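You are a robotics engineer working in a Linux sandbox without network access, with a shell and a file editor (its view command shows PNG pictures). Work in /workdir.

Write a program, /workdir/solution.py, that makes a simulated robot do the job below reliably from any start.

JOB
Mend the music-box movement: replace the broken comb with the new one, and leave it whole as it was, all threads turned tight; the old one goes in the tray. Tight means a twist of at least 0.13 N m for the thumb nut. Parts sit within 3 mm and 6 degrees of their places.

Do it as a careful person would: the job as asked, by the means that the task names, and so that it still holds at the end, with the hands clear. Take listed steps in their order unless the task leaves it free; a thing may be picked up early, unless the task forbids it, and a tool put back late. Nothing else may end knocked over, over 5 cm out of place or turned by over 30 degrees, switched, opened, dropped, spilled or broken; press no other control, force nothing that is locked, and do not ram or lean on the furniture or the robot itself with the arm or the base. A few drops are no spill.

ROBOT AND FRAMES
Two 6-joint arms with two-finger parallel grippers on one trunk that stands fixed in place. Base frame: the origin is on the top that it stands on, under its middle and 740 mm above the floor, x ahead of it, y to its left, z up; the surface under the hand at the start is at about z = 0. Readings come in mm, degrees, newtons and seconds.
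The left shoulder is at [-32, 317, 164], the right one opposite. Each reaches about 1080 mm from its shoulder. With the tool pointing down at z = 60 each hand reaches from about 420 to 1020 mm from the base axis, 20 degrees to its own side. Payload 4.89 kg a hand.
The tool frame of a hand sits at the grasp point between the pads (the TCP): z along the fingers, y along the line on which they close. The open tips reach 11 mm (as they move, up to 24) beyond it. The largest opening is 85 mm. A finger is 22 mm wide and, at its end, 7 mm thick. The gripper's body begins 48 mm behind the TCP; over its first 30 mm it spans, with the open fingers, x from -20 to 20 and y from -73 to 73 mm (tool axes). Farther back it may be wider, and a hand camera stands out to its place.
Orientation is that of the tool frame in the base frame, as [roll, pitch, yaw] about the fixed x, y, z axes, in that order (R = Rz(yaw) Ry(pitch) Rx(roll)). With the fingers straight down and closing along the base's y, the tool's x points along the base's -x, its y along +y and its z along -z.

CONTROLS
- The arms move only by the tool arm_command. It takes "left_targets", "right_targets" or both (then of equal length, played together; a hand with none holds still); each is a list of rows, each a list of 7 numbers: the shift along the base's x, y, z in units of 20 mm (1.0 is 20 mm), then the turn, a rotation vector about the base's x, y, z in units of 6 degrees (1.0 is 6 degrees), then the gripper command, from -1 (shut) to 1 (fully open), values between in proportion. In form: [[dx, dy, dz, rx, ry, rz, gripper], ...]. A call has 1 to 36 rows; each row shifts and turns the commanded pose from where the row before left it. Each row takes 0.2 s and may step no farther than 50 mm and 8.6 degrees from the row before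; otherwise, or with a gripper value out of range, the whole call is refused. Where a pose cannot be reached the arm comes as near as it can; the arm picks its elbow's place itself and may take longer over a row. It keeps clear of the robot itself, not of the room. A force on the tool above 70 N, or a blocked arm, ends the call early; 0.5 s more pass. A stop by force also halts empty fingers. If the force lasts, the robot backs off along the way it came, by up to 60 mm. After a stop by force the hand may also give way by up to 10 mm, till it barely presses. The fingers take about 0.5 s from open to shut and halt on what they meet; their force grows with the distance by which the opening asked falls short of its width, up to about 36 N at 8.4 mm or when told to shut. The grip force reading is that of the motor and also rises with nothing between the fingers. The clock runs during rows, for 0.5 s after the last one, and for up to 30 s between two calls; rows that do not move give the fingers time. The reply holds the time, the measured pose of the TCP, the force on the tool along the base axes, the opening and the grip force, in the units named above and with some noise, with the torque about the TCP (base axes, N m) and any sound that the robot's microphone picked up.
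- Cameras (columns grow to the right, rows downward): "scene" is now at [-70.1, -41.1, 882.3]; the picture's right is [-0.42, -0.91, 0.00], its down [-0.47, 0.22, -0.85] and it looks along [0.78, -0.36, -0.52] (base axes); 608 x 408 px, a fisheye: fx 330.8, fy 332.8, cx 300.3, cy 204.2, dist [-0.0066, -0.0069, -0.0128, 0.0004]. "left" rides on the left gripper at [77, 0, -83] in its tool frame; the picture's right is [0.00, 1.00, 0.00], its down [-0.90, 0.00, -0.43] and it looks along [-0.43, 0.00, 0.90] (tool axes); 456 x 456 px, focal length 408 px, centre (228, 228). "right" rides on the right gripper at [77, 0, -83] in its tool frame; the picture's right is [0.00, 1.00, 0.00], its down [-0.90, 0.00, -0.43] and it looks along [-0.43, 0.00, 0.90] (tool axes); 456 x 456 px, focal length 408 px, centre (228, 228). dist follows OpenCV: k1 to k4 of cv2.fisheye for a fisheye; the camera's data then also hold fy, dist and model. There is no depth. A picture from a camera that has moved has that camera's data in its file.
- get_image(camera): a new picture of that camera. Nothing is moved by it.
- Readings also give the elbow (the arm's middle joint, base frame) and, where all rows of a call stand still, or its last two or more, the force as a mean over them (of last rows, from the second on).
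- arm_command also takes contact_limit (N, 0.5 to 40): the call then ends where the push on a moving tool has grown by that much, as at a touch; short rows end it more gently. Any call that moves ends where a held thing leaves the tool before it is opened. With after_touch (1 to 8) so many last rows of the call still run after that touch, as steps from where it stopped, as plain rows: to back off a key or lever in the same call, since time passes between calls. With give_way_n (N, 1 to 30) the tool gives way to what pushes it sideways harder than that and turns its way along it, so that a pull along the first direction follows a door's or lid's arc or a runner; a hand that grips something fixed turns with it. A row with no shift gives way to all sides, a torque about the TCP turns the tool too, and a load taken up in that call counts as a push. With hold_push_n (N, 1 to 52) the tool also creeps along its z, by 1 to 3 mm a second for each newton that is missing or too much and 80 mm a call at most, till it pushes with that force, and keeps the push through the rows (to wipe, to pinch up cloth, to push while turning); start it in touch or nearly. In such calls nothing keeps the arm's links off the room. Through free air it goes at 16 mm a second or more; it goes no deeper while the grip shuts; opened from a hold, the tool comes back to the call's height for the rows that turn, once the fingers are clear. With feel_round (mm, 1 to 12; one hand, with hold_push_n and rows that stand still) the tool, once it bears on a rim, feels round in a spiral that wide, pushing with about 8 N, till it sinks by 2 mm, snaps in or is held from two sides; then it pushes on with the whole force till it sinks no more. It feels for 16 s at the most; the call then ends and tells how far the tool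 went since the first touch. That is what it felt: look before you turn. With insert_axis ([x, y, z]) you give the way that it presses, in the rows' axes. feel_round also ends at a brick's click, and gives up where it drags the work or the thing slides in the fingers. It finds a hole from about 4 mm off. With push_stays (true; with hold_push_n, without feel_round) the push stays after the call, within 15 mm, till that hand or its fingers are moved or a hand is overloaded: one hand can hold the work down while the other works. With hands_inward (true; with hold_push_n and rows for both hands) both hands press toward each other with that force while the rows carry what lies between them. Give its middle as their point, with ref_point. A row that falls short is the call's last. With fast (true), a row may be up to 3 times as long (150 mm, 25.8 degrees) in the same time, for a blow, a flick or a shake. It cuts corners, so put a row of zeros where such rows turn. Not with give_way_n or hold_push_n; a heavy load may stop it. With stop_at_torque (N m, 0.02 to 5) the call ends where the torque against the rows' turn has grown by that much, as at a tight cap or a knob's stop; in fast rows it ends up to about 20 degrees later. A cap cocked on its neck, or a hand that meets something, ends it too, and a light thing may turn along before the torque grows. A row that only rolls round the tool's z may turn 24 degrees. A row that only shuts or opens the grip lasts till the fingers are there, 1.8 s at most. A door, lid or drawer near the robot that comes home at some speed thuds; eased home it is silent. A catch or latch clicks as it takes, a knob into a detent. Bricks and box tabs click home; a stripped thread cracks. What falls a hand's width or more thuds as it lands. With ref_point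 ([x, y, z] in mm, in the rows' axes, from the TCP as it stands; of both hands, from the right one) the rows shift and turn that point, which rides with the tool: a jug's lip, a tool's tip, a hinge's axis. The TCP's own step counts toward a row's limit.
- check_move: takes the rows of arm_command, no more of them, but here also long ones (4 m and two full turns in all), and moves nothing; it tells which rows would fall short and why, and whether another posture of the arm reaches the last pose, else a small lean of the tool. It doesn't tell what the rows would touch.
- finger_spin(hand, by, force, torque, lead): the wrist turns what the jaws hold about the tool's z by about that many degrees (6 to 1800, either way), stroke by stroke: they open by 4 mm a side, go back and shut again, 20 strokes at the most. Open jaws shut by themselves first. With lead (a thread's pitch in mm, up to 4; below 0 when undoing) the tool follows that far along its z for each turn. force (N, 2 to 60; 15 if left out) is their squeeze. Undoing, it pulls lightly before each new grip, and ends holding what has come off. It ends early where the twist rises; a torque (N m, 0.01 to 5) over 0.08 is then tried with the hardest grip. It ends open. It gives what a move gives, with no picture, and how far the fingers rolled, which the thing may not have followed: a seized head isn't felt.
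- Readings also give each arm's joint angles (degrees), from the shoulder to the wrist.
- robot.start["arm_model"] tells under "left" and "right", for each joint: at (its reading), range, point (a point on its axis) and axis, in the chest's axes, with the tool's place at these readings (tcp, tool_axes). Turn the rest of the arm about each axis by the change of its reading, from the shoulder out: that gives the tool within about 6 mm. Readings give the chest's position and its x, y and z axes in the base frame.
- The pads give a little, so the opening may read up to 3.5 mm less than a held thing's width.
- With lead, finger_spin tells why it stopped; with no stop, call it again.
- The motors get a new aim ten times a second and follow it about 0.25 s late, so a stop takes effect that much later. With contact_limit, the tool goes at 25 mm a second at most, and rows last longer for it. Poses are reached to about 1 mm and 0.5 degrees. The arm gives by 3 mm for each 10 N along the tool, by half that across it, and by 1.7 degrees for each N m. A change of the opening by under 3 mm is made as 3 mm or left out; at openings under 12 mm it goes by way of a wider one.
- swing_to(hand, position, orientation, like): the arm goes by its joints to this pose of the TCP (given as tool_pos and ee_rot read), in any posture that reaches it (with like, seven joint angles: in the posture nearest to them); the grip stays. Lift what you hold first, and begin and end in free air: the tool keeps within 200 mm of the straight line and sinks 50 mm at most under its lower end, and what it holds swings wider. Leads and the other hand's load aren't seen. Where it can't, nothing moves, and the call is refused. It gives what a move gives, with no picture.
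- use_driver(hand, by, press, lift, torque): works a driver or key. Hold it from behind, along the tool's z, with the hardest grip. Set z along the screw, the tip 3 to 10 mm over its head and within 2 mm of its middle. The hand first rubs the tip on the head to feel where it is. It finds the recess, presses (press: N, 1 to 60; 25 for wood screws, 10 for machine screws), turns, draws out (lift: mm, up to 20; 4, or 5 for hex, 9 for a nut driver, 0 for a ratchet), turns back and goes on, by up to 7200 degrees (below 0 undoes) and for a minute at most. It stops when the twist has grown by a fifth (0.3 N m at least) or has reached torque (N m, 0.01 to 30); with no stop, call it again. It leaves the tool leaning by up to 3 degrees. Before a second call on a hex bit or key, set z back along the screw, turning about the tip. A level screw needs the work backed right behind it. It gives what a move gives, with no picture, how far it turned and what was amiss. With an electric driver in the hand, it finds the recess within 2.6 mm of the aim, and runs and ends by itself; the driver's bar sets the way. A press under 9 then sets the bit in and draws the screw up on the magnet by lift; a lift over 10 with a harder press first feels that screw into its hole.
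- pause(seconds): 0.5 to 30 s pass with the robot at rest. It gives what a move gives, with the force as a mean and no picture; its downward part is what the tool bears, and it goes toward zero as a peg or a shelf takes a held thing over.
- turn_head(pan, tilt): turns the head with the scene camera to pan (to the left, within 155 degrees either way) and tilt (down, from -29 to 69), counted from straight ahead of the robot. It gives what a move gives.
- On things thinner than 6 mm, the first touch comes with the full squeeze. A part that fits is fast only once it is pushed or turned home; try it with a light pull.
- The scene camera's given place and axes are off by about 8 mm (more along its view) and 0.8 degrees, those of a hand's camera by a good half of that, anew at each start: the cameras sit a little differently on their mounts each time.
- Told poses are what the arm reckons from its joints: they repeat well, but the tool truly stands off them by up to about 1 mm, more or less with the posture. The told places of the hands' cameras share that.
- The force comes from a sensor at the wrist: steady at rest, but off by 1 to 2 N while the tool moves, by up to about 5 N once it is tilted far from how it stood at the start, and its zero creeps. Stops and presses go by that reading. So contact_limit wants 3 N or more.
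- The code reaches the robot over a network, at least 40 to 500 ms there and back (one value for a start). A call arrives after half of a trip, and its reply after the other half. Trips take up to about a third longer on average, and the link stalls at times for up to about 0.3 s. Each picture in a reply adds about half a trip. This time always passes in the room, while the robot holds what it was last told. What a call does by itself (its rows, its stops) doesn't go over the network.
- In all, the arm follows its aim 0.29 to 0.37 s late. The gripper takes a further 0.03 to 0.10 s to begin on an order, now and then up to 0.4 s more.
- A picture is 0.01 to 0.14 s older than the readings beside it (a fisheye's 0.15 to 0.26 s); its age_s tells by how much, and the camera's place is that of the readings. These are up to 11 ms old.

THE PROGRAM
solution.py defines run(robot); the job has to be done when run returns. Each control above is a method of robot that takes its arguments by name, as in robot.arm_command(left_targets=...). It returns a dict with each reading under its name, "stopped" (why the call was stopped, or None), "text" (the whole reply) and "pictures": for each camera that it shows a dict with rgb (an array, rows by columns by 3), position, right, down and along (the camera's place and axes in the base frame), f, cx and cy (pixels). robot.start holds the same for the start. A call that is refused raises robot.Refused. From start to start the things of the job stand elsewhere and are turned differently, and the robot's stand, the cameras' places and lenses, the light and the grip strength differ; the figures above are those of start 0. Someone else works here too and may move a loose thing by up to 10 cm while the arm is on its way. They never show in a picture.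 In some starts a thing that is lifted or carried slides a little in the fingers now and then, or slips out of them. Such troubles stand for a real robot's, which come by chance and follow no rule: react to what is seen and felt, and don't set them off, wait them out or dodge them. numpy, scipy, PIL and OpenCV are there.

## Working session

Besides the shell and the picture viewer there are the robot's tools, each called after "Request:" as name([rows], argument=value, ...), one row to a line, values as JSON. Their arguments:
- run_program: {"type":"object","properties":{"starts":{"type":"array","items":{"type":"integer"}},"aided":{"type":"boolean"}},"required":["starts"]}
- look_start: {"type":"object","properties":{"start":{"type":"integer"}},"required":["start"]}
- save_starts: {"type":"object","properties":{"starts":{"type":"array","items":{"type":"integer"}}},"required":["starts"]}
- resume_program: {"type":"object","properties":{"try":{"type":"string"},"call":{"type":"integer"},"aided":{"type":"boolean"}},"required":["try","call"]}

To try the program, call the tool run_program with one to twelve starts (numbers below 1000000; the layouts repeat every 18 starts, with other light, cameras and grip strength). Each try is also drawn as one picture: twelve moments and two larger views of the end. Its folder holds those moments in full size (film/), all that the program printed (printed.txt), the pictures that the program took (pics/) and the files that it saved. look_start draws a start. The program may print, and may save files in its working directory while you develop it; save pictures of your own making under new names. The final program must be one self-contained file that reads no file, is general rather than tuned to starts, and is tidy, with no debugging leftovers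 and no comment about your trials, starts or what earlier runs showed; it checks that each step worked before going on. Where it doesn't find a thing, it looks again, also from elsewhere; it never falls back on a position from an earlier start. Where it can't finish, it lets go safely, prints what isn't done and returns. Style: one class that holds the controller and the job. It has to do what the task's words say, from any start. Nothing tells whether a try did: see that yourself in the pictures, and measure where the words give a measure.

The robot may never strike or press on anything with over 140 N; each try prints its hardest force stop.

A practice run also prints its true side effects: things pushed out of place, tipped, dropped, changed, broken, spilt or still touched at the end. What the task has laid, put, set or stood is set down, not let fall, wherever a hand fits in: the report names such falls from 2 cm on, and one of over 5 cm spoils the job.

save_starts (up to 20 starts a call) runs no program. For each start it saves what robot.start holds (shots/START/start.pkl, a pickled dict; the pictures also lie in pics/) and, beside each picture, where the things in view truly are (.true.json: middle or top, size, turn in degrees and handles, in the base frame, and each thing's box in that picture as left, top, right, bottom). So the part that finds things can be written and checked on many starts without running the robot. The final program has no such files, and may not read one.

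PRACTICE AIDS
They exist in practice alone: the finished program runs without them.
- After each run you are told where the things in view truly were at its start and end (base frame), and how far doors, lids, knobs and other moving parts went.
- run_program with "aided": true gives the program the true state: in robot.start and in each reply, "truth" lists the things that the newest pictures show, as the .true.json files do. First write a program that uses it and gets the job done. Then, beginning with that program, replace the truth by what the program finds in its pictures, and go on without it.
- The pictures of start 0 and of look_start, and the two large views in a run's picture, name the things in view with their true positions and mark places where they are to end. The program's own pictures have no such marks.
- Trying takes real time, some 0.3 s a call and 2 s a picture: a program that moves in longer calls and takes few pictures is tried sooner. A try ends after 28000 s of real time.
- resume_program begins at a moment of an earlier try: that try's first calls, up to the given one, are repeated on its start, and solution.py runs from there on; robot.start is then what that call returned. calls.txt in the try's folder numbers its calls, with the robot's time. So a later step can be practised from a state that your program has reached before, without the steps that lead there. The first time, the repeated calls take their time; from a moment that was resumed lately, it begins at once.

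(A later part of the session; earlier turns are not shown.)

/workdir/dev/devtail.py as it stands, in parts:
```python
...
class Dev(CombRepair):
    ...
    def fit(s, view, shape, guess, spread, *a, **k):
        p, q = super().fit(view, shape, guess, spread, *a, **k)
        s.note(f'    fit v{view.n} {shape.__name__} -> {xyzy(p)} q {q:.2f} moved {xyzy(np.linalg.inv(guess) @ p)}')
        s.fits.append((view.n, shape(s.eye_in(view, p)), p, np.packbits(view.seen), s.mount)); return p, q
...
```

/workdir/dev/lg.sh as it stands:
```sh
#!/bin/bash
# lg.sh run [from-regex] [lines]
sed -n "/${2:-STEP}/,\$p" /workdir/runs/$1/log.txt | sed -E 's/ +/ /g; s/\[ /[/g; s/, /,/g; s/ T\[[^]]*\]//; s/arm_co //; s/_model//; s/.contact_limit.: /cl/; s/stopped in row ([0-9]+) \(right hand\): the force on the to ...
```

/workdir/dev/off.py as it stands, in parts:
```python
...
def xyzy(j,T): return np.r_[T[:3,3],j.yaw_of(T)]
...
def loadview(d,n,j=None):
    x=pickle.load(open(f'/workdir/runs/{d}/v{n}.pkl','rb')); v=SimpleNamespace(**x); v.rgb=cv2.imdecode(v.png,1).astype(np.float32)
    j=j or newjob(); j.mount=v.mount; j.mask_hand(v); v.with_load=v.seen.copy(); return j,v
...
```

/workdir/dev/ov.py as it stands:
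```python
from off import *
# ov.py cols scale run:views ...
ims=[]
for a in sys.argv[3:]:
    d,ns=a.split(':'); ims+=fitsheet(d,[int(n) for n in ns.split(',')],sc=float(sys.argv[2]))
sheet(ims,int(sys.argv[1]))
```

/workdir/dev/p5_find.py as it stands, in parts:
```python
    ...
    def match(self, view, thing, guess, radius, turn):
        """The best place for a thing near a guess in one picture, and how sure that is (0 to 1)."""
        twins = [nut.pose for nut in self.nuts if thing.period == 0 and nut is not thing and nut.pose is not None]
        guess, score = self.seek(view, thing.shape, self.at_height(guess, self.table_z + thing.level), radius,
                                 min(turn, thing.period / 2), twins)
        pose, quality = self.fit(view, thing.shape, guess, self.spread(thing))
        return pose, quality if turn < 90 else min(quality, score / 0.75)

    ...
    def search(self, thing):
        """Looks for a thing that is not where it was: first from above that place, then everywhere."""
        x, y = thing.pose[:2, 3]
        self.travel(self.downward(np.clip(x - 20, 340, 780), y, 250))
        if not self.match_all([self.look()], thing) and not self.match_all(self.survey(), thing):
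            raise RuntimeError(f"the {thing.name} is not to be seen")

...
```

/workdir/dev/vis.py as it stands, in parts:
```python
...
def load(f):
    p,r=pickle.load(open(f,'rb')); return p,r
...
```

```bash
cd /workdir/dev && python3 -c "
from off import *
for d,ns,name in (('012_start9',(32,33,34,35,44),'new comb'),('012_start9',(11,12,13),'dust cover'),('012_start1',(25,26,27),'broken comb'),('012_start0',(48,49,50,51),'thumb nut'),('012_start7',range(44,60),'thumb nut')):
  for n in ns:
    j,v=loadview(d,n)
    print(d,n,xyzy(j,v.tool),[(t['centre'],t['yaw'],t['tilt'],t['foot_top_z']) for t in v.truth if t['name']==name])
"; python3 ov.py 3 1.2 012_start9:32,34,11 012_start1:25,26 012_start9:38
```

```text
012_start9 32 [ 403.4  -414.7    24.8    78.68] [([404.0, -411.0, 16.0], -11.0, 0, [12.0, 20.0])]
012_start9 33 [ 582.2  -485.6   117.8    58.43] [([584.0, -483.0, 106.0], -32.0, 2, [102.0, 111.0])]
012_start9 34 [ 581.2  -485.1   100.2    58.44] [([583.0, -482.0, 89.0], -32.0, 2, [84.0, 94.0])]
012_start9 35 [ 580.5  -484.5   118.2    58.45] [([583.0, -482.0, 107.0], -32.0, 2, [102.0, 112.0])]
012_start9 44 [ 581.6  -484.8   100.8    58.25] [([584.0, -482.0, 89.0], -32.0, 2, [85.0, 94.0])]
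012_start9 11 [ 610.8  -479.    110.5   -30.76] [([611.0, -479.0, 61.0], -31.0, 0, [22.0, 100.0])]
012_start9 12 [ 556.3  -478.3   117.9   -30.85] [([391.0, -584.0, 39.0], -4.0, 0, [0.0, 78.0])]
012_start9 13 [ 555.5  -479.6   103.6   -30.82] [([391.0, -584.0, 39.0], -4.0, 0, [0.0, 78.0])]
012_start1 25 [ 552.7 -418.4   48.2   41.5] [([554.0, -416.0, 40.0], -49.0, 0, [36.0, 44.0])]
012_start1 26 [ 552.5  -418.7   117.8    41.01] [([555.0, -417.0, 40.0], -49.0, 0, [36.0, 44.0])]
012_start1 27 [ 555.   -404.2   118.     41.48] [([555.0, -417.0, 40.0], -49.0, 0, [36.0, 44.0])]
012_start0 48 [ 594.3  -477.2   118.1   -42.66] [([595.0, -477.0, 61.0], 92.0, 0, [53.0, 69.0])]
012_start0 49 [ 571.1  -315.6   118.6    -0.32] [([572.0, -316.0, 8.0], 8.0, 0, [0.0, 16.0])]
012_start0 50 [ 571.7  -316.1    49.6     0.18] []
012_start0 51 [ 571.5  -315.9   118.1     0.18] [([640.0, -264.0, 11.0], -50.0, 90, [-3.0, 25.0])]
012_start7 44 [ 731.   -520.4    49.6     0.05] [([731.0, -520.0, 8.0], 3.0, 0, [0.0, 16.0])]
012_start7 45 [ 730.2  -521.2    25.5     0.05] [([732.0, -522.0, 8.0], 3.0, 0, [0.0, 16.0])]
012_start7 46 [ 611.  -382.8  117.8   74.4] [([612.0, -382.0, 101.0], 77.0, 0, [92.0, 109.0])]
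012_start7 47 [ 611.1  -381.3   112.     74.36] [([611.0, -381.0, 95.0], 77.0, 0, [87.0, 103.0])]
012_start7 48 [ 609.1  -380.3   117.2   -61.64] [([610.0, -381.0, 61.0], 72.0, 0, [53.0, 69.0])]
012_start7 49 [ 815.5  -443.9   118.4    -0.31] [([816.0, -444.0, 8.0], 0.0, 0, [0.0, 16.0])]
012_start7 50 [ 816.5  -443.9    50.1     0.14] []
012_start7 51 [ 816.6  -443.6   117.2     0.15] [([874.0, -404.0, 8.0], 2.0, 0, [0.0, 16.0])]
012_start7 52 [ 779.1  -444.4   249.9    -0.37] [([874.0, -404.0, 8.0], 2.0, 0, [0.0, 16.0])]
012_start7 53 [ 874.1  -403.4   117.9     0.11] [([874.0, -404.0, 8.0], 2.0, 0, [0.0, 16.0])]
012_start7 54 [ 874.3  -403.4    49.5     0.11] [([874.0, -404.0, 8.0], 2.0, 0, [0.0, 16.0])]
012_start7 55 [ 873.3  -403.3    25.7    -0.37] [([874.0, -404.0, 8.0], 2.0, 1, [0.0, 16.0])]
012_start7 56 [ 663.   -395.1   118.3    73.66] [([610.0, -381.0, 61.0], 72.0, 0, [53.0, 69.0]), ([663.0, -395.0, 101.0], 76.0, 0, [93.0, 109.0])]
012_start7 57 [ 661.4  -395.5   112.8    73.13] [([610.0, -381.0, 61.0], 72.0, 0, [53.0, 69.0]), ([662.0, -396.0, 95.0], 75.0, 1, [87.0, 103.0])]
012_start7 58 [ 659.4  -396.1   118.1     0.63] [([608.0, -380.0, 61.0], 72.0, 0, [53.0, 69.0]), ([660.0, -396.0, 61.0], -165.0, 0, [53.0, 69.0])]
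012_start7 59 [ 588.2  -524.4   118.4     0.13] []
```

View /workdir/pics/a.png

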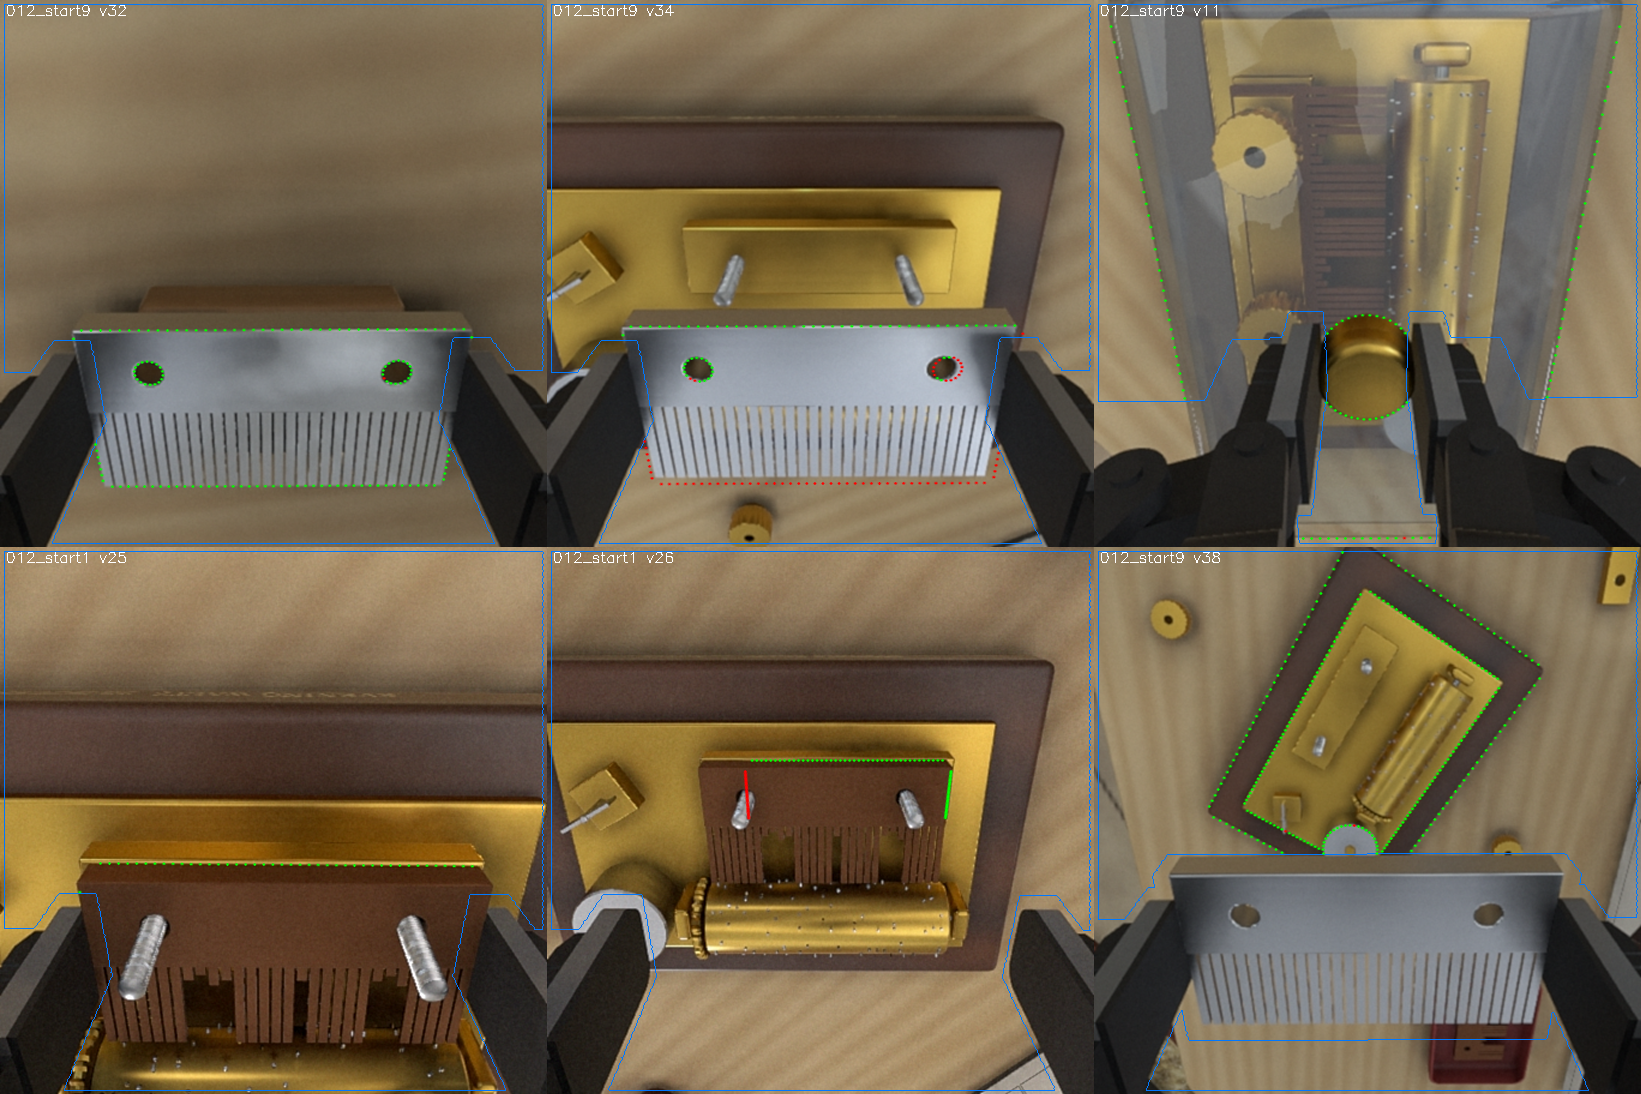

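```bash
cd /workdir/dev && ./lg.sh 012_start0 'STEP 9' 36 170; python3 -c "
from off import *
for d,ns,name in (('012_start0',range(49,62),'thumb nut'),):
  for n in ns:
    j,v=loadview(d,n)
    print(d,n,xyzy(j,v.tool),[(t['centre'],t['yaw'],t['tilt'],t['foot_top_z']) for t in v.truth if t['name']==name])
"; python3 ov.py 3 1.2 012_start0:49,51,52,53,54,55
```

```text
STEP 9 tightening a thumb nut call 184
 #185 [571.1,-315.6,118.6] [-179.8,0.0,179.7] F[0.4,-1.1,0.2] o36.4 g0.1 
 fit v49 nut -> [571.07 -316.16 0.24 0. ] q 0.98 moved [0.32 -0.04 0. 0. ]
 #187 [571.7,-316.1,49.6] [-179.9,-0.1,-179.8] F[-0.8,-0.9,0.5] o36.4 g0.0 {cl6} 
 fit v50 nut -> [571.07 -316.16 0.24 0. ] q 0.00 moved [0. 0. 0. 0.]
TROUBLE RuntimeError('the thumb nut is not where it was')
STEP 9 tightening a thumb nut call 188
 #189 [571.3,-315.8,118.2] [179.9,-0.2,-179.8] F[-0.2,-0.1,-0.2] o36.4 g0.0 
 #190 [571.5,-315.9,118.1] [179.9,-0.2,-179.8] F[-0.3,0.0,-0.2] o36.4 g0.1 
 fit v51 nut -> [554.39 -338.02 0.24 0. ] q 0.00 moved [-0. 0. 0. 0.]
 #192 [550.9,-316.4,249.6] [-179.9,0.4,179.7] F[-0.5,-0.1,-0.1] o36.4 g0.1 
 fit v52 nut -> [636.77 -264.87 0.24 -0. ] q 0.64 moved [-0.35 0.48 0. -0. ]
 #194 [637.0,-264.7,118.3] [179.9,0.0,180.0] F[-0.5,-1.0,0.4] o36.4 g0.0 
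 fit v53 nut -> [634.82 -260.63 0.24 -0. ] q 0.34 moved [-0.22 0.79 0. -0. ]
 #196 [616.5,-265.7,250.0] [179.9,0.0,180.0] F[-0.1,0.5,-0.4] o36.4 g0.1 
 fit v54 nut -> [683.59 -376.23 0.24 -0. ] q 0.50 moved [0.35 -0.01 0. -0. ]
 #198 [454.2,-399.4,391.8] [179.9,-25.5,-180.0] F[1.2,-1.2,0.4] o36.4 g0.0 
 #200 [674.2,-400.8,392.0] [-179.9,-25.6,180.0] F[1.5,-1.3,-0.2] o36.4 g0.1 
 #202 [739.6,-379.8,340.6] [-179.9,-0.2,180.0] F[-0.5,0.2,0.3] o36.4 g0.0 
 fit v55 nut -> [556.46 -439.44 0.24 -0. ] q 0.48 moved [0.74 0.81 0. -0. ]
 fit v56 nut -> [894.89 -337.49 0.24 -0. ] q 0.64 moved [0.36 -0.27 0. -0. ]
 fit v57 nut -> [947.92 -337.56 0.24 -0. ] q 0.52 moved [-1.14 -0.26 0. -0. ]
 #204 [894.7,-336.9,117.7] [-179.9,-0.2,180.0] F[-0.4,-0.1,0.0] o36.4 g0.0 
 fit v58 nut -> [896.48 -336.46 0.24 -0. ] q 0.55 moved [-0.13 -0.12 0. -0. ]
 #206 [780.2,-337.7,250.2] [180.0,0.3,180.0] F[0.3,-0.1,-0.3] o36.4 g0.0 
 fit v59 nut -> [948.07 -336.84 0.24 -0. ] q 0.55 moved [-0.57 -0.2 0. -0. ]
 #208 [453.6,-400.3,392.8] [-179.9,-25.6,179.9] F[1.7,-0.9,-0.5] o36.4 g0.0 
 #210 [674.0,-400.1,391.4] [179.7,-25.5,-179.9] F[1.1,-0.5,0.3] o36.4 g0.1 
 #212 [740.2,-380.1,340.8] [-179.9,0.1,180.0] F[-0.4,-0.7,0.2] o36.4 g0.0 
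 fit v60 nut -> [556.73 -440.04 0.24 -0. ] q 0.48 moved [0.41 -1.02 0. -0. ]
 fit v61 nut -> [676.84 -369.24 0.24 -0. ] q 0.30 moved [-3.54 -0.06 0. -0. ]
 fit v62 nut -> [947.89 -337.59 0.24 -0. ] q 0.52 moved [-0.1 0.21 0. -0. ]
TROUBLE RuntimeError('the thumb nut is not to be seen')
STEP 9 tightening a thumb nut call 213
 #214 [894.1,-337.8,117.0] [-179.9,0.1,180.0] F[0.0,-0.3,0.4] o36.4 g0.0 
 fit v63 nut -> [896.62 -336.11 0.24 -0. ] q 0.55 moved [0.02 -0.34 0. -0. ]
012_start0 49 [ 571.1  -315.6   118.6    -0.32] [([572.0, -316.0, 8.0], 8.0, 0, [0.0, 16.0])]
012_start0 50 [ 571.7  -316.1    49.6     0.18] []
012_start0 51 [ 571.5  -315.9   118.1     0.18] [([640.0, -264.0, 11.0], -50.0, 90, [-3.0, 25.0])]
012_start0 52 [ 550.9  -316.4   249.6    -0.33] [([595.0, -477.0, 61.0], 92.0, 0, [53.0, 69.0]), ([640.0, -264.0, 11.0], -50.0, 90, [-3.0, 25.0])]
012_start0 53 [ 637.   -264.7   118.3     0.02] [([640.0, -264.0, 11.0], -50.0, 90, [-3.0, 25.0])]
012_start0 54 [ 616.5  -265.7   250.      0.02] [([640.0, -264.0, 11.0], -50.0, 90, [-3.0, 25.0])]
012_start0 55 [ 454.2  -399.4   391.8    -0.05] [([595.0, -477.0, 61.0], 92.0, 0, [53.0, 69.0])]
012_start0 56 [ 674.2  -400.8   392.      0.05] [([595.0, -477.0, 61.0], 92.0, 0, [53.0, 69.0]), ([640.0, -264.0, 11.0], -50.0, 90, [-3.0, 25.0])]
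012_start0 57 [ 739.6  -379.8   340.6    -0.05] [([640.0, -264.0, 11.0], -50.0, 90, [-3.0, 25.0])]
012_start0 58 [ 894.7  -336.9   117.7    -0.05] []
012_start0 59 [ 780.2  -337.7   250.2    -0.02] []
012_start0 60 [ 453.6  -400.3   392.8    -0.07] [([595.0, -477.0, 61.0], 92.0, 0, [53.0, 69.0])]
012_start0 61 [ 674.   -400.1   391.4    -0.03] [([595.0, -477.0, 61.0], 92.0, 0, [53.0, 69.0]), ([640.0, -264.0, 11.0], -50.0, 90, [-3.0, 25.0])]
```

View /workdir/pics/a.png

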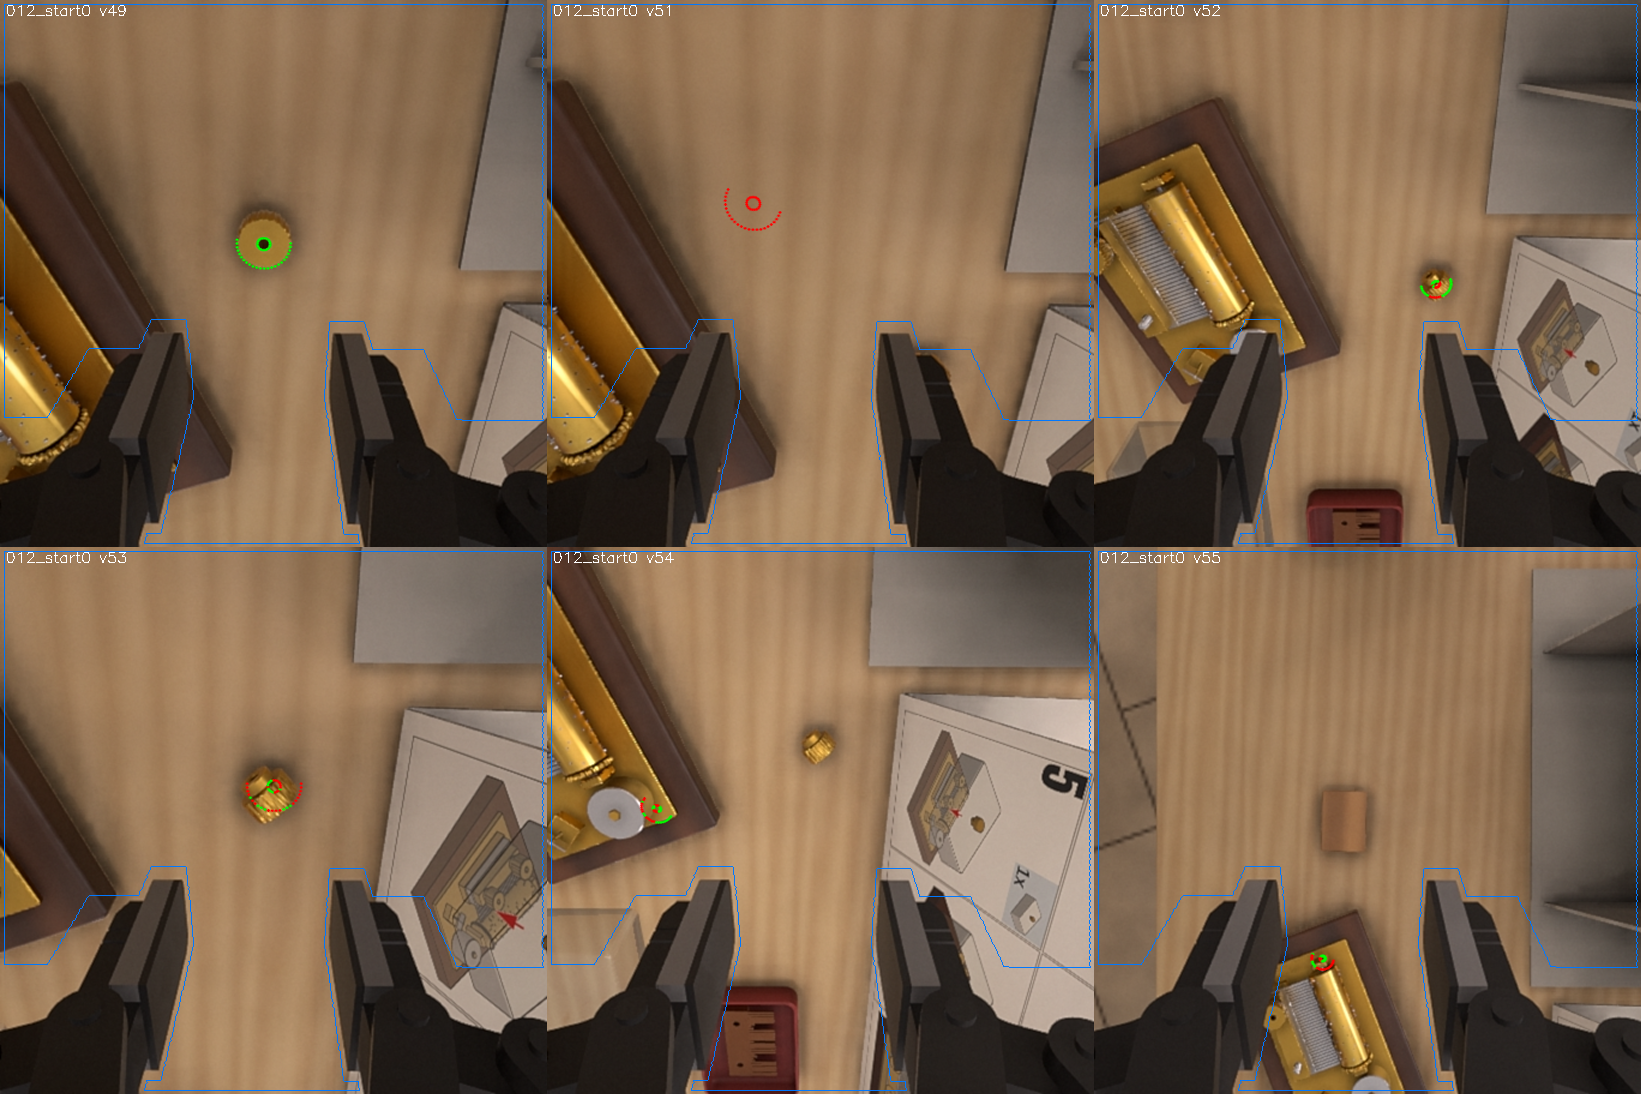

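```bash
cd /workdir/dev && python3 - <<'E'
import re,numpy as np
for s in (0,1,2,3,4,5,6,7,8,9,10):
    L=open(f'../runs/012_start{s}/log.txt').read().split('\n'); st=None; out={}; zs=[]; last=None
    for l in L:
        m=re.match(r'STEP (\d+)',l)
        if m: st=int(m[1])
        m=re.search(r'movement_model -> \[([^\]]*)\] q ([\d.]+)',l)
        if m and float(m[2])>.55: zs.append(round(float(m[1].split()[2]),1))
        m=re.search(r'#\d+ arm_co t[\d.]+ \[([^\]]*)\].*F\[([^\]]*)\]',l)
        if m: last=(float(m[1].split(',')[2]),float(m[2].split(',')[2]),'STOP' in l)
        m=re.search(r'feel left (\S+)',l)
        if m and last[2]: out.setdefault(st,[]).append(f'{last[0]:.1f}/{last[1]:.0f}N')
    print(s,'z',zs); print('    ',{k:' '.join(v) for k,v in out.items()})
E
./lg.sh 012_start6 'STEP 8' 44 150
```

```text
0 z [-0.1, 0.3, 0.1, -0.1, -0.0, 0.4, 0.2, -0.4, -0.4, 0.3, 0.2]
     {1: '88.1/-3N', 2: '25.4/0N', 3: '26.7/1N', 4: '26.4/1N', 5: '16.3/0N', 6: '47.7/0N', 8: '85.5/-1N'}
1 z [0.4, -0.3, -0.1, 0.4, 0.8, 0.9, -0.5]
     {1: '89.1/-2N', 2: '26.9/-1N', 3: '27.0/1N', 4: '27.0/1N'}
2 z [-0.3, -0.2, 0.1, 0.1, 0.4, 0.2, -0.4, -0.1, 0.1, -0.1, -0.1, 0.3]
     {1: '87.4/-2N', 2: '26.3/0N', 3: '26.7/0N', 4: '26.9/1N', 5: '17.0/-0N', 6: '48.4/-1N', 7: '68.9/-2N', 8: '84.6/-2N', 9: '83.6/-3N', 10: '109.9/-2N'}
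3 z [0.6, 1.0, 1.0, 0.7, 0.9, 0.8, 1.2, 1.4, 1.6, 1.5, 1.1, 1.4]
     {1: '90.0/-1N', 2: '28.2/1N', 3: '29.3/1N', 4: '27.0/2N', 5: '26.4/1N', 6: '48.4/1N', 7: '69.9/0N', 8: '86.3/-0N', 9: '88.2/-1N 85.9/0N', 10: '110.8/-2N'}
4 z [0.2, 0.5, 0.3, 0.0, 0.5, 0.2, 0.5, -0.1, 0.1, 0.4, 0.3, -0.0, 0.4]
     {1: '88.7/-2N', 2: '27.4/1N', 3: '27.6/1N', 4: '26.8/1N', 5: '17.4/1N', 6: '47.9/2N', 8: '86.6/0N 83.9/-0N', 9: '86.9/0N 83.9/1N', 10: '110.6/-2N'}
5 z [-0.2, 0.1, 0.3, 0.7, 0.7, 0.9, 0.5, 1.0, 1.2, 1.0, 0.7, 0.9, 1.0]
     {1: '89.1/-2N', 2: '27.4/1N', 3: '29.3/1N', 4: '27.3/1N', 5: '25.5/1N', 6: '48.7/2N', 7: '69.1/0N', 8: '88.0/0N 85.4/1N', 9: '88.5/0N 85.5/0N', 10: '113.8/-2N 113.9/-2N 113.6/-2N 113.8/-2N 113.5/-2N 114.2/-3N 113.7/-2N 89.3/-2N 111.0/-2N'}
6 z [1.1, 1.0, 0.8, 1.7, 1.6, 1.5, 0.7, 0.7, 1.4, 2.4, 2.4, 0.8, 0.5, 1.4, 1.5, 1.5]
     {1: '89.7/-2N', 2: '29.0/1N', 3: '28.0/0N', 4: '28.0/1N', 5: '25.9/1N', 6: '49.1/1N', 8: '87.8/0N 85.0/0N', 9: '90.7/0N 89.9/0N 91.1/-0N 91.1/0N 91.1/-0N 89.7/0N 91.1/-0N 29.0/1N 88.3/0N 85.5/1N', 10: '88.9/-2N 90.9/-2N 111.6/-2N'}
7 z [0.1, -0.2, -0.4, -0.3, -0.2, -0.3, -0.3, -0.3, -0.1, -0.1, -0.4, -0.4, -0.2, -0.2]
     {1: '87.4/-2N', 2: '25.7/1N', 3: '26.2/1N', 4: '26.0/1N', 5: '16.3/1N', 6: '50.4/-1N', 7: '68.6/1N', 8: '83.0/0N', 9: '85.9/-0N 83.3/-2N', 10: '112.7/-2N 112.7/-2N 112.8/-2N 112.4/-2N 112.7/-2N 112.8/-3N 112.6/-2N 88.2/-2N 110.5/-2N'}
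8 z [-0.1, -0.1, 0.4, 0.3, -0.0, 0.3, 0.1, -0.1, 0.0, -0.1, 0.2, 0.1]
     {1: '88.8/-1N', 2: '25.5/0N', 3: '28.1/1N', 4: '26.0/2N', 5: '21.2/2N', 6: '48.5/1N', 7: '69.4/1N', 8: '87.2/1N 84.3/-2N', 9: '86.1/1N', 10: '110.3/-1N'}
9 z [-0.0, -0.2, 0.1, 0.5, 0.6, 1.1, 0.9, 0.5, 0.5, 0.4, 0.8, 0.3, 0.6, 0.4]
     {2: '26.7/1N', 3: '27.3/1N', 4: '27.3/1N', 5: '18.4/0N'}
10 z [0.1, 0.4, -0.5, -0.8, -0.2, -0.4, -0.5, -0.2, -0.0, 0.0, 0.5, 0.5, 0.5, -0.5, -0.4, -0.2]
     {1: '87.2/-2N', 2: '25.4/1N', 3: '26.1/1N', 4: '24.8/1N', 5: '16.2/0N', 6: '47.9/-1N', 7: '70.2/0N', 9: '84.7/-4N', 10: '110.9/-2N'}
STEP 8 tightening a thumb nut call 154
 #155 [715.9,-475.9,117.8] [-179.9,-0.2,179.8] F[0.0,0.1,0.3] o36.5 g0.0 
 fit v43 nut -> [718.19 -475.65 1.44 -0.1 ] q 1.00 moved [0.25 -0.08 0. 0. ]
 #157 [718.8,-475.8,51.5] [179.8,0.1,179.8] F[0.4,-0.3,0.3] o36.0 g0.1 {cl6} 
 fit v44 nut -> [717.19 -475.48 1.44 -0.1 ] q 0.73 moved [-1. 0.17 0. 0. ]
 #159 [718.1,-474.9,44.6] [-179.8,-0.2,-179.7] F[0.2,0.1,0.0] o36.0 g0.1 {cl6} 
 #160 [716.1,-474.9,27.3] [179.8,0.1,179.8] F[-0.1,-0.3,-0.1] o36.0 g0.0 {cl4} 
 feel left -0.64
 #161 [716.2,-474.9,27.3] [179.8,0.1,179.8] F[-0.2,-0.2,0.1] o22.0 g32.9 
 fit v45 nut -> [716.93 -474.95 1.44 -0.09] q 0.63 moved [-0.27 0.5 0. -0. ]
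 hold [-0.68 -0.17 25.86] was [-0.95 -0.66 25.86] turn [0. 0. 0.]
 #163 [716.4,-474.9,31.0] [179.8,0.1,179.8] F[0.6,0.0,-1.3] o22.0 g32.7 
 #164 [716.2,-475.7,118.4] [179.8,0.1,179.8] F[0.2,0.1,-0.9] o22.0 g33.1 
 #165 [714.7,-373.7,118.1] [179.8,0.2,-84.6] F[0.5,-0.9,-0.3] o22.0 g32.8 
 fit v46 movement -> [757.9 -342.21 1.44 5.71] q 0.50 moved [-2.7 0.7 0. 0.02]
 #167 [739.2,-340.5,250.1] [179.9,0.0,-179.8] F[-0.1,-0.6,0.0] o22.0 g32.6 
 fit v47 movement -> [758.86 -340.14 2.38 5.59] q 0.82 moved [-0.56 0.73 0.94 0.98]
 #169 [715.3,-372.9,117.9] [-180.0,0.1,-84.7] F[-0.2,-0.5,0.4] o22.0 g32.8 
 fit v48 movement -> [757.83 -339.75 2.38 5.77] q 0.63 moved [-3.1 3.06 -0.01 0.17]
 #171 [713.8,-373.1,115.9] [180.0,0.1,-84.2] F[0.7,0.0,-0.1] o22.0 g32.8 {cl6} 
 fit v49 nut -> [713.8 -372.33 90.04 95.9 ] q 0.80 moved [0.02 0.09 0. 0. ]
 hold [-0.7 -0.08 25.86] was [-0.68 -0.17 25.86] turn [-0. -0. 0.]
 fit v49 shape -> [757.6 -339.81 2.38 5.75] q 0.81 moved [-0.24 -0.04 0. -0.01]
 #173 [713.6,-373.2,92.0] [180.0,0.1,-84.2] F[0.4,-0.2,-0.2] o22.0 g33.2 {cl6} 
 #174 [713.8,-373.8,87.8] [179.9,0.1,-84.2] F[0.0,-1.1,0.0] o22.0 g32.6 {cl4} STOP touch r6
 feel left 9.56
 #175 [713.7,-372.0,92.9] [179.3,0.1,-84.6] F[0.3,-0.1,-0.9] o22.0 g33.4 
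 #176 [714.4,-374.3,91.4] [179.9,0.1,-84.3] F[0.2,0.1,0.0] o22.0 g32.8 
 #177 [713.4,-373.4,92.8] [179.9,0.1,-84.3] F[0.3,-0.4,0.1] o22.0 g32.6 
 #178 [713.5,-373.3,91.7] [179.9,0.1,-84.3] F[0.4,-0.7,-0.4] o22.0 g32.9 
 #179 [713.7,-375.2,92.3] [179.9,0.1,-84.3] F[0.0,0.2,-0.6] o22.0 g32.8 
 #180 [713.4,-374.1,85.0] [179.9,0.1,-84.3] F[-0.4,-0.9,0.3] o22.0 g32.7 {cl4} STOP touch r7
 feel left 6.76
 #181 finger [712.8,-372.2,83.5] [179.2,-0.3,26.0] F[0.4,-0.4,-0.2] o32.8 g0.1  
 fingers rolled: 1150.0 | strokes: 7
 #182 finger [712.6,-372.1,80.3] [179.8,0.3,25.9] F[0.0,-0.1,0.2] o32.8 g0.1  
 fingers rolled: 900.0 | strokes: 6
 #183 finger [712.4,-371.8,79.6] [-179.6,0.3,135.1] F[0.1,0.2,-0.6] o33.2 g0.0  STOP the twist at the wrist rose to the torque asked for
 fingers rolled: 116.0 | strokes: 3 | stopped: the twist at the wrist rose to the torque asked for
 #184 [712.4,-371.9,79.6] [-179.6,0.3,135.1] F[0.1,0.0,-0.4] o36.0 g0.2 
 #185 [712.5,-371.6,99.5] [-179.6,0.3,135.1] F[0.1,-0.1,-1.0] o36.5 g0.2 
 (after)
 #186 [712.5,-371.7,118.3] [-179.6,0.3,135.1] F[-0.4,0.2,-0.4] o36.5 g0.1 
 fit v50 nut -> [712.06 -371.51 55.38 5.75] q 0.82 moved [-1.48 1.03 0. -0. ]
```

```bash
cd /workdir/dev && ./lg.sh 012_start6 'STEP 9' 26 150; python3 -c "
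from off import *
for s in (3,6,10):
    j,v=loadview(f'012_start{s}',9); print([(t['name'],t['centre'],t['foot_top_z'],t['tilt']) for t in v.truth if 'movement' in t['name']])
for n in range(51,62):
    j,v=loadview('012_start6',n)
    print(n,xyzy(j,v.tool),[(t['centre'],t['yaw'],t['tilt'],t['foot_top_z']) for t in v.truth if t['name']=='thumb nut'])
"; python3 ov.py 3 1.2 012_start6:52,53,55 012_start5:58,59 012_start7:62
```

```text
STEP 9 tightening a thumb nut call 187
 #188 [787.2,-468.3,118.3] [179.8,0.1,-180.0] F[-0.2,-0.1,-0.7] o36.0 g0.1 
 fit v51 nut -> [788.44 -467.95 2.38 -0.2 ] q 1.00 moved [0.06 0.07 0. -0. ]
 #190 [788.3,-468.3,52.3] [-179.8,-0.3,180.0] F[-0.1,-0.1,0.0] o36.0 g0.1 {cl6} 
 fit v52 nut -> [787.64 -468. 2.38 -0.2 ] q 0.73 moved [-0.8 -0.05 0. -0. ]
 #192 [788.5,-468.2,44.7] [179.8,0.1,-180.0] F[-0.1,-0.4,0.0] o36.0 g0.1 {cl6} 
 #193 [787.1,-467.6,29.1] [179.8,0.1,-180.0] F[0.0,-0.5,-0.3] o36.0 g0.0 {cl4} 
 feel left 0.22
 #194 [787.3,-467.7,29.3] [-179.8,-0.2,180.0] F[0.0,-0.2,-0.2] o22.0 g32.5 
 fit v53 nut -> [787.27 -467.82 2.38 -0.22] q 0.57 moved [-0.37 0.16 0. 0. ]
 hold [-0.07 -0.04 26.92] was [-0.43 -0.2 26.92] turn [-0. -0. -0.]
 #196 [787.1,-467.6,32.8] [-179.8,-0.2,180.0] F[-0.2,-0.5,-1.1] o22.0 g32.3 
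 #197 [787.5,-467.2,117.9] [-179.8,-0.3,180.0] F[0.1,-0.1,-1.6] o22.0 g33.2 
 #198 [767.3,-366.2,118.2] [-179.8,0.1,-84.3] F[0.1,-0.4,-0.8] o22.0 g32.7 
 fit v54 movement -> [757.05 -339.03 0.85 5.35] q 0.67 moved [-0.22 3.17 -1.53 -0.41]
 #200 [766.5,-366.9,114.8] [-179.8,0.1,-84.3] F[0.0,-0.3,-0.6] o22.0 g32.8 {cl6} 
 fit v55 nut -> [766.55 -366.77 87.88 95.52] q 0.83 moved [0. 0.08 0. 0. ]
 hold [-0.07 0.03 26.92] was [-0.07 -0.04 26.92] turn [0. 0. 0.]
 fit v55 shape -> [756.9 -338.98 0.85 5.28] q 0.96 moved [-0.15 0.07 0. -0.07]
 #202 [766.4,-366.0,91.6] [-179.5,-0.2,-84.3] F[0.0,0.5,-0.5] o22.0 g33.3 {cl6} 
 #203 [766.4,-366.9,90.7] [-179.9,-0.6,-84.3] F[0.1,-0.9,0.0] o22.0 g32.7 {cl4} STOP touch r4
 feel left 12.93
 #204 [766.2,-365.1,91.3] [-179.9,0.1,-84.8] F[0.2,-0.2,-0.7] o22.0 g32.5 
 #205 [766.2,-367.0,92.2] [-179.6,-0.2,-84.4] F[-0.1,0.3,-0.7] o22.0 g33.1 
 #206 [766.5,-367.5,89.9] [-179.6,-0.2,-84.4] F[-0.1,-0.3,0.0] o22.0 g32.6 {cl4} STOP touch r4
 feel left 12.12
[('music box movement', [738.0, -333.0, 31.0], [0.0, 62.0], 0)]
[('music box movement', [759.0, -339.0, 31.0], [0.0, 62.0], 0)]
[('music box movement', [511.0, -475.0, 31.0], [0.0, 62.0], 0)]
51 [ 787.2 -468.3  118.3   -0. ] [([789.0, -467.0, 8.0], 2.0, 0, [0.0, 16.0])]
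52 [ 788.3  -468.3    52.3    -0.03] [([789.0, -467.0, 8.0], 2.0, 0, [0.0, 16.0])]
53 [ 787.3  -467.7    29.3    -0.02] [([789.0, -467.0, 8.0], 2.0, 0, [0.0, 16.0])]
54 [ 767.3  -366.2   118.2    95.76] [([713.0, -371.0, 61.0], 89.0, 0, [53.0, 69.0]), ([767.0, -363.0, 97.0], 97.0, 0, [89.0, 105.0])]
55 [ 766.5  -366.9   114.8    95.72] [([713.0, -371.0, 61.0], 89.0, 0, [53.0, 69.0]), ([767.0, -364.0, 94.0], 97.0, 0, [86.0, 102.0])]
56 [ 767.4  -467.8    29.     -0.09] [([770.0, -467.0, 8.0], 2.0, 0, [0.0, 16.0])]
57 [ 767.4  -468.6   118.7     0.39] [([769.0, -467.0, 8.0], 2.0, 0, [0.0, 16.0])]
58 [ 768.8  -468.6    51.1    -0.09] [([769.0, -467.0, 8.0], 2.0, 0, [0.0, 16.0])]
59 [ 769.4  -467.5    27.9    -0.09] [([769.0, -466.0, 8.0], 2.0, 0, [0.0, 16.0])]
60 [ 767.4  -365.6   118.4    95.37] [([713.0, -371.0, 61.0], 89.0, 0, [53.0, 69.0]), ([768.0, -365.0, 99.0], 97.0, 0, [91.0, 107.0])]
61 [ 766.4  -365.2   114.3    95.35] [([713.0, -371.0, 61.0], 89.0, 0, [53.0, 69.0]), ([767.0, -364.0, 95.0], 97.0, 0, [87.0, 103.0])]
```

View /workdir/pics/a.png

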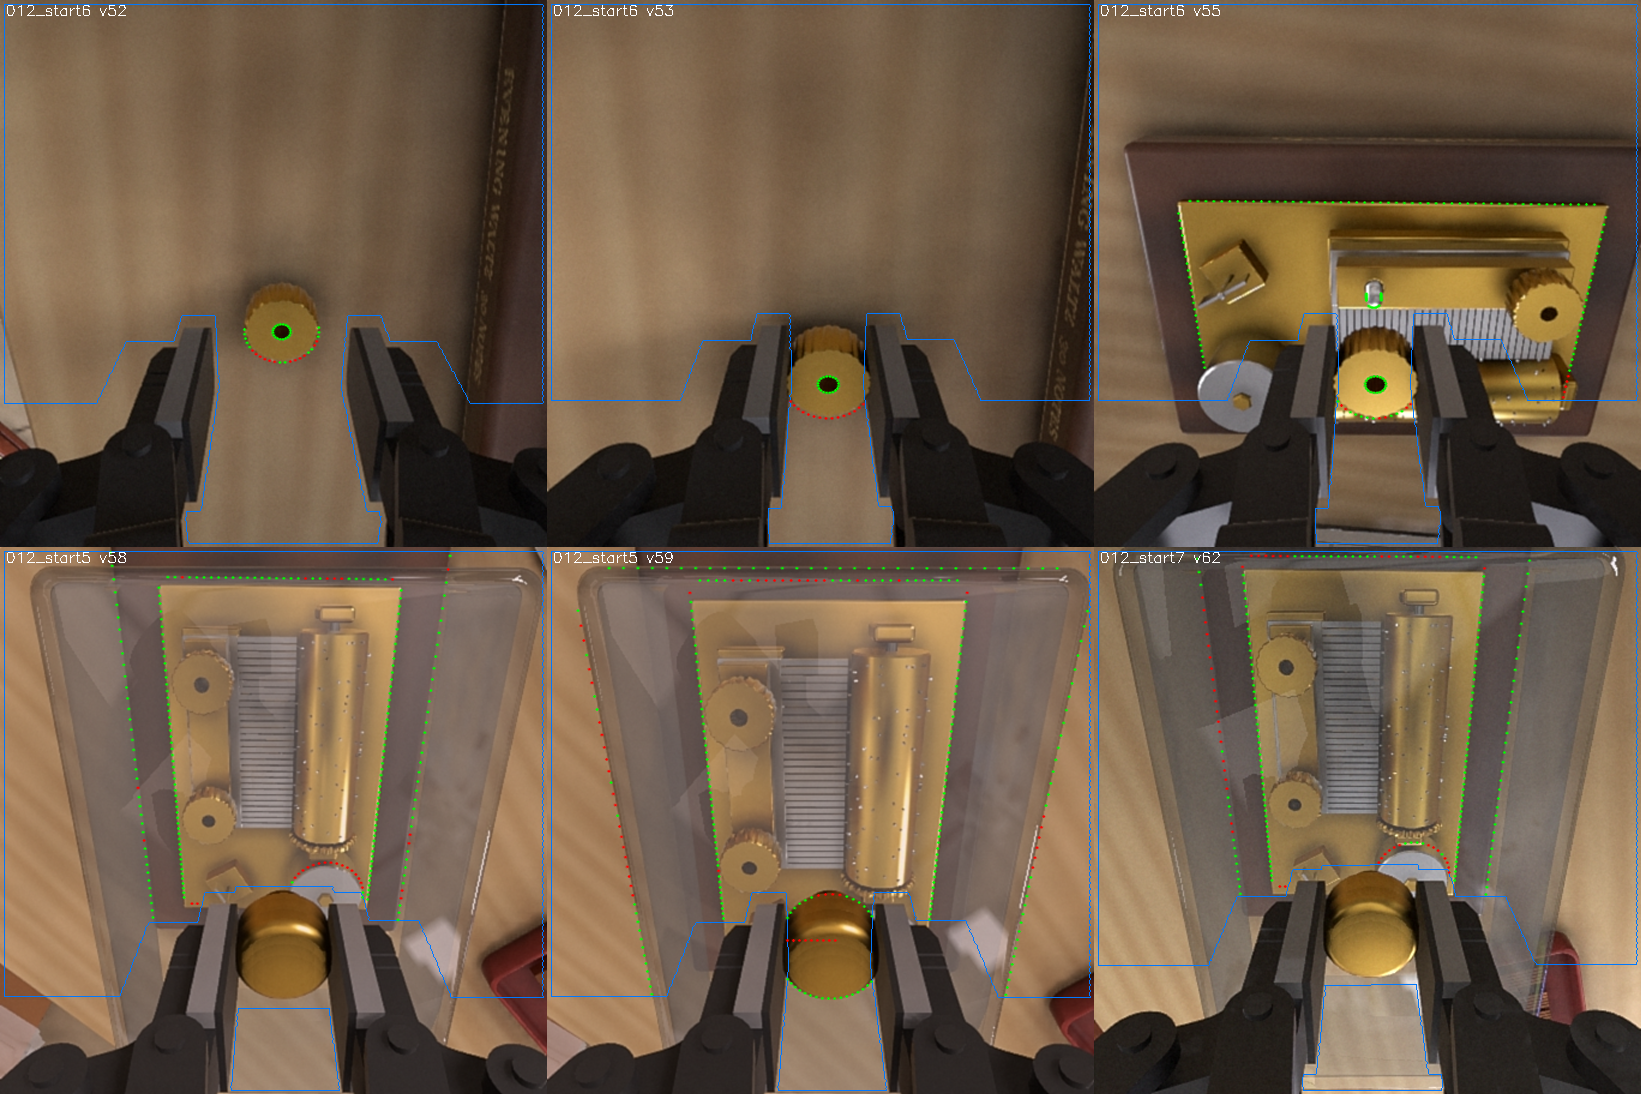

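```bash
cd /workdir/dev && cat > t8.py <<'E'
from off import *
import re
# all movement views: refit with plate only, z free
for s in (0,1,2,3,4,5,6,7,8,9,10):
    d=f'012_start{s}'; fits,_=pickle.load(open(f'../runs/{d}/fits.pkl','rb')); L=open(f'../runs/{d}/log.txt').read()
    ns=[int(n) for n in re.findall(r'fit v(\d+) shape',L)]; row=[]
    for n in ns:
        F=[f for f in fits if f[0]==n and abs(f[2][2,3])<5]
        if not F: continue
        j,v=loadview(d,n); j.mount=F[0][4]; v.seen=np.unpackbits(F[0][3]).reshape(456,456)
        p,q=j.fit(v,j.plate_model,F[0][2],(5,5,3,0,0,5))
        row.append(f'{p[2,3]:.1f}({q:.2f})')
    print(s,' '.join(row))
E
python3 t8.py; grep -h -A1 'mount' ../runs/012_start{0,1,2,3,4,5,6,7,8,9,10}/log.txt | grep mount
```

```text
0 0.1(0.91) -0.0(0.99) 0.1(0.98) -0.1(0.99) 1.4(0.87) -0.3(1.00) 0.3(1.00) 0.3(1.00)
1 0.1(0.98) -0.1(0.92) 0.8(0.97) 0.3(0.99) 1.9(0.86)
2 -0.2(0.92) -0.4(0.91) 0.6(0.97) -0.5(0.81) -0.4(0.89) -0.1(1.00) 0.7(0.98) -0.9(0.98) 0.0(0.94) 0.2(0.95)
3 1.1(0.99) 0.4(0.94) 1.0(0.98) 0.9(0.96) 1.1(0.95) 1.2(1.00) 1.5(1.00) 0.7(0.96) 1.2(0.96) 1.5(1.00)
4 0.3(0.98) 0.4(0.99) 0.2(0.98) 0.5(0.95) -0.7(0.91) -0.2(1.00) 0.4(1.00) 0.3(1.00) 0.0(0.97) 0.1(0.99)
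5 0.7(0.98) 0.2(0.98) 0.5(0.98) 0.4(0.96) -1.3(0.98) 0.2(0.97) 1.1(1.00) 0.0(0.99) 0.6(1.00) 1.1(0.84) 1.0(0.99)
6 0.8(0.98) 1.5(0.98) 1.3(0.99) 1.3(0.92) 0.8(0.88) 0.4(1.00) 1.4(0.99) 2.4(1.00) 0.6(0.95) 0.5(0.94) 1.5(0.75)
7 -0.4(0.99) -0.4(0.98) -0.2(0.97) -0.2(0.97) 1.3(0.92) -0.3(1.00) -0.3(1.00) -0.4(1.00) -0.3(1.00) -0.4(0.78) -0.3(1.00)
8 0.1(0.97) -0.1(0.99) 0.0(0.98) 0.2(0.99) -0.1(0.89) 0.2(1.00) 0.7(1.00) -0.1(1.00) 0.2(0.96) -0.4(1.00)
9 0.4(0.98) -0.9(0.93) 1.2(0.97) -0.1(0.93) -0.0(0.91)
10 -0.3(0.99) -1.3(0.85) -0.4(0.98) -0.5(0.89) -4.2(0.88) -0.5(1.00) -0.4(1.00) 2.2(0.88) -0.9(1.00) -0.5(0.98)
  mount (np.float64(1.010958904109589), array([ 3.89,  1.3 ,  5.71,  0.01, -0.05, -0.21, -0.  ]))
  mount (np.float64(1.0082191780821919), array([-2.24,  1.64,  6.06,  0.05,  0.03, -0.09, -0.14]))
  mount (np.float64(1.0112676056338028), array([ 3.69, -0.32,  7.68,  0.3 ,  0.01,  0.31,  0.04]))
  mount (np.float64(1.0089285714285714), array([-3.09, -5.33,  3.57,  0.27,  0.33, -0.82, -0.11]))
  mount (np.float64(0.9867724867724867), array([ 1.4 ,  5.23, -0.07, -0.06, -0.32,  0.37, -0.03]))
  mount (np.float64(1.0118343195266273), array([-1.4 , -4.75,  3.15,  0.35, -0.44,  0.11, -0.13]))
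  mount (np.float64(1.0105820105820107), array([-2.39,  0.84, -1.93, -0.46,  0.19, -0.02, -0.27]))
  mount (np.float64(1.005420054200542), array([-1.34, -0.68,  2.78, -0.4 ,  0.26,  0.06, -0.13]))
  mount (np.float64(1.0105820105820107), array([ 2.06,  2.53, -0.08, -0.21, -0.49, -0.11, -0.08]))
  mount (np.float64(1.0026666666666666), array([ 0.  ,  3.51,  3.  ,  0.32,  0.16,  0.21, -0.13]))
  mount (np.float64(1.0118343195266273), array([-0.64, -4.24,  3.24,  0.59, -0.03,  0.14,  0.04]))
```

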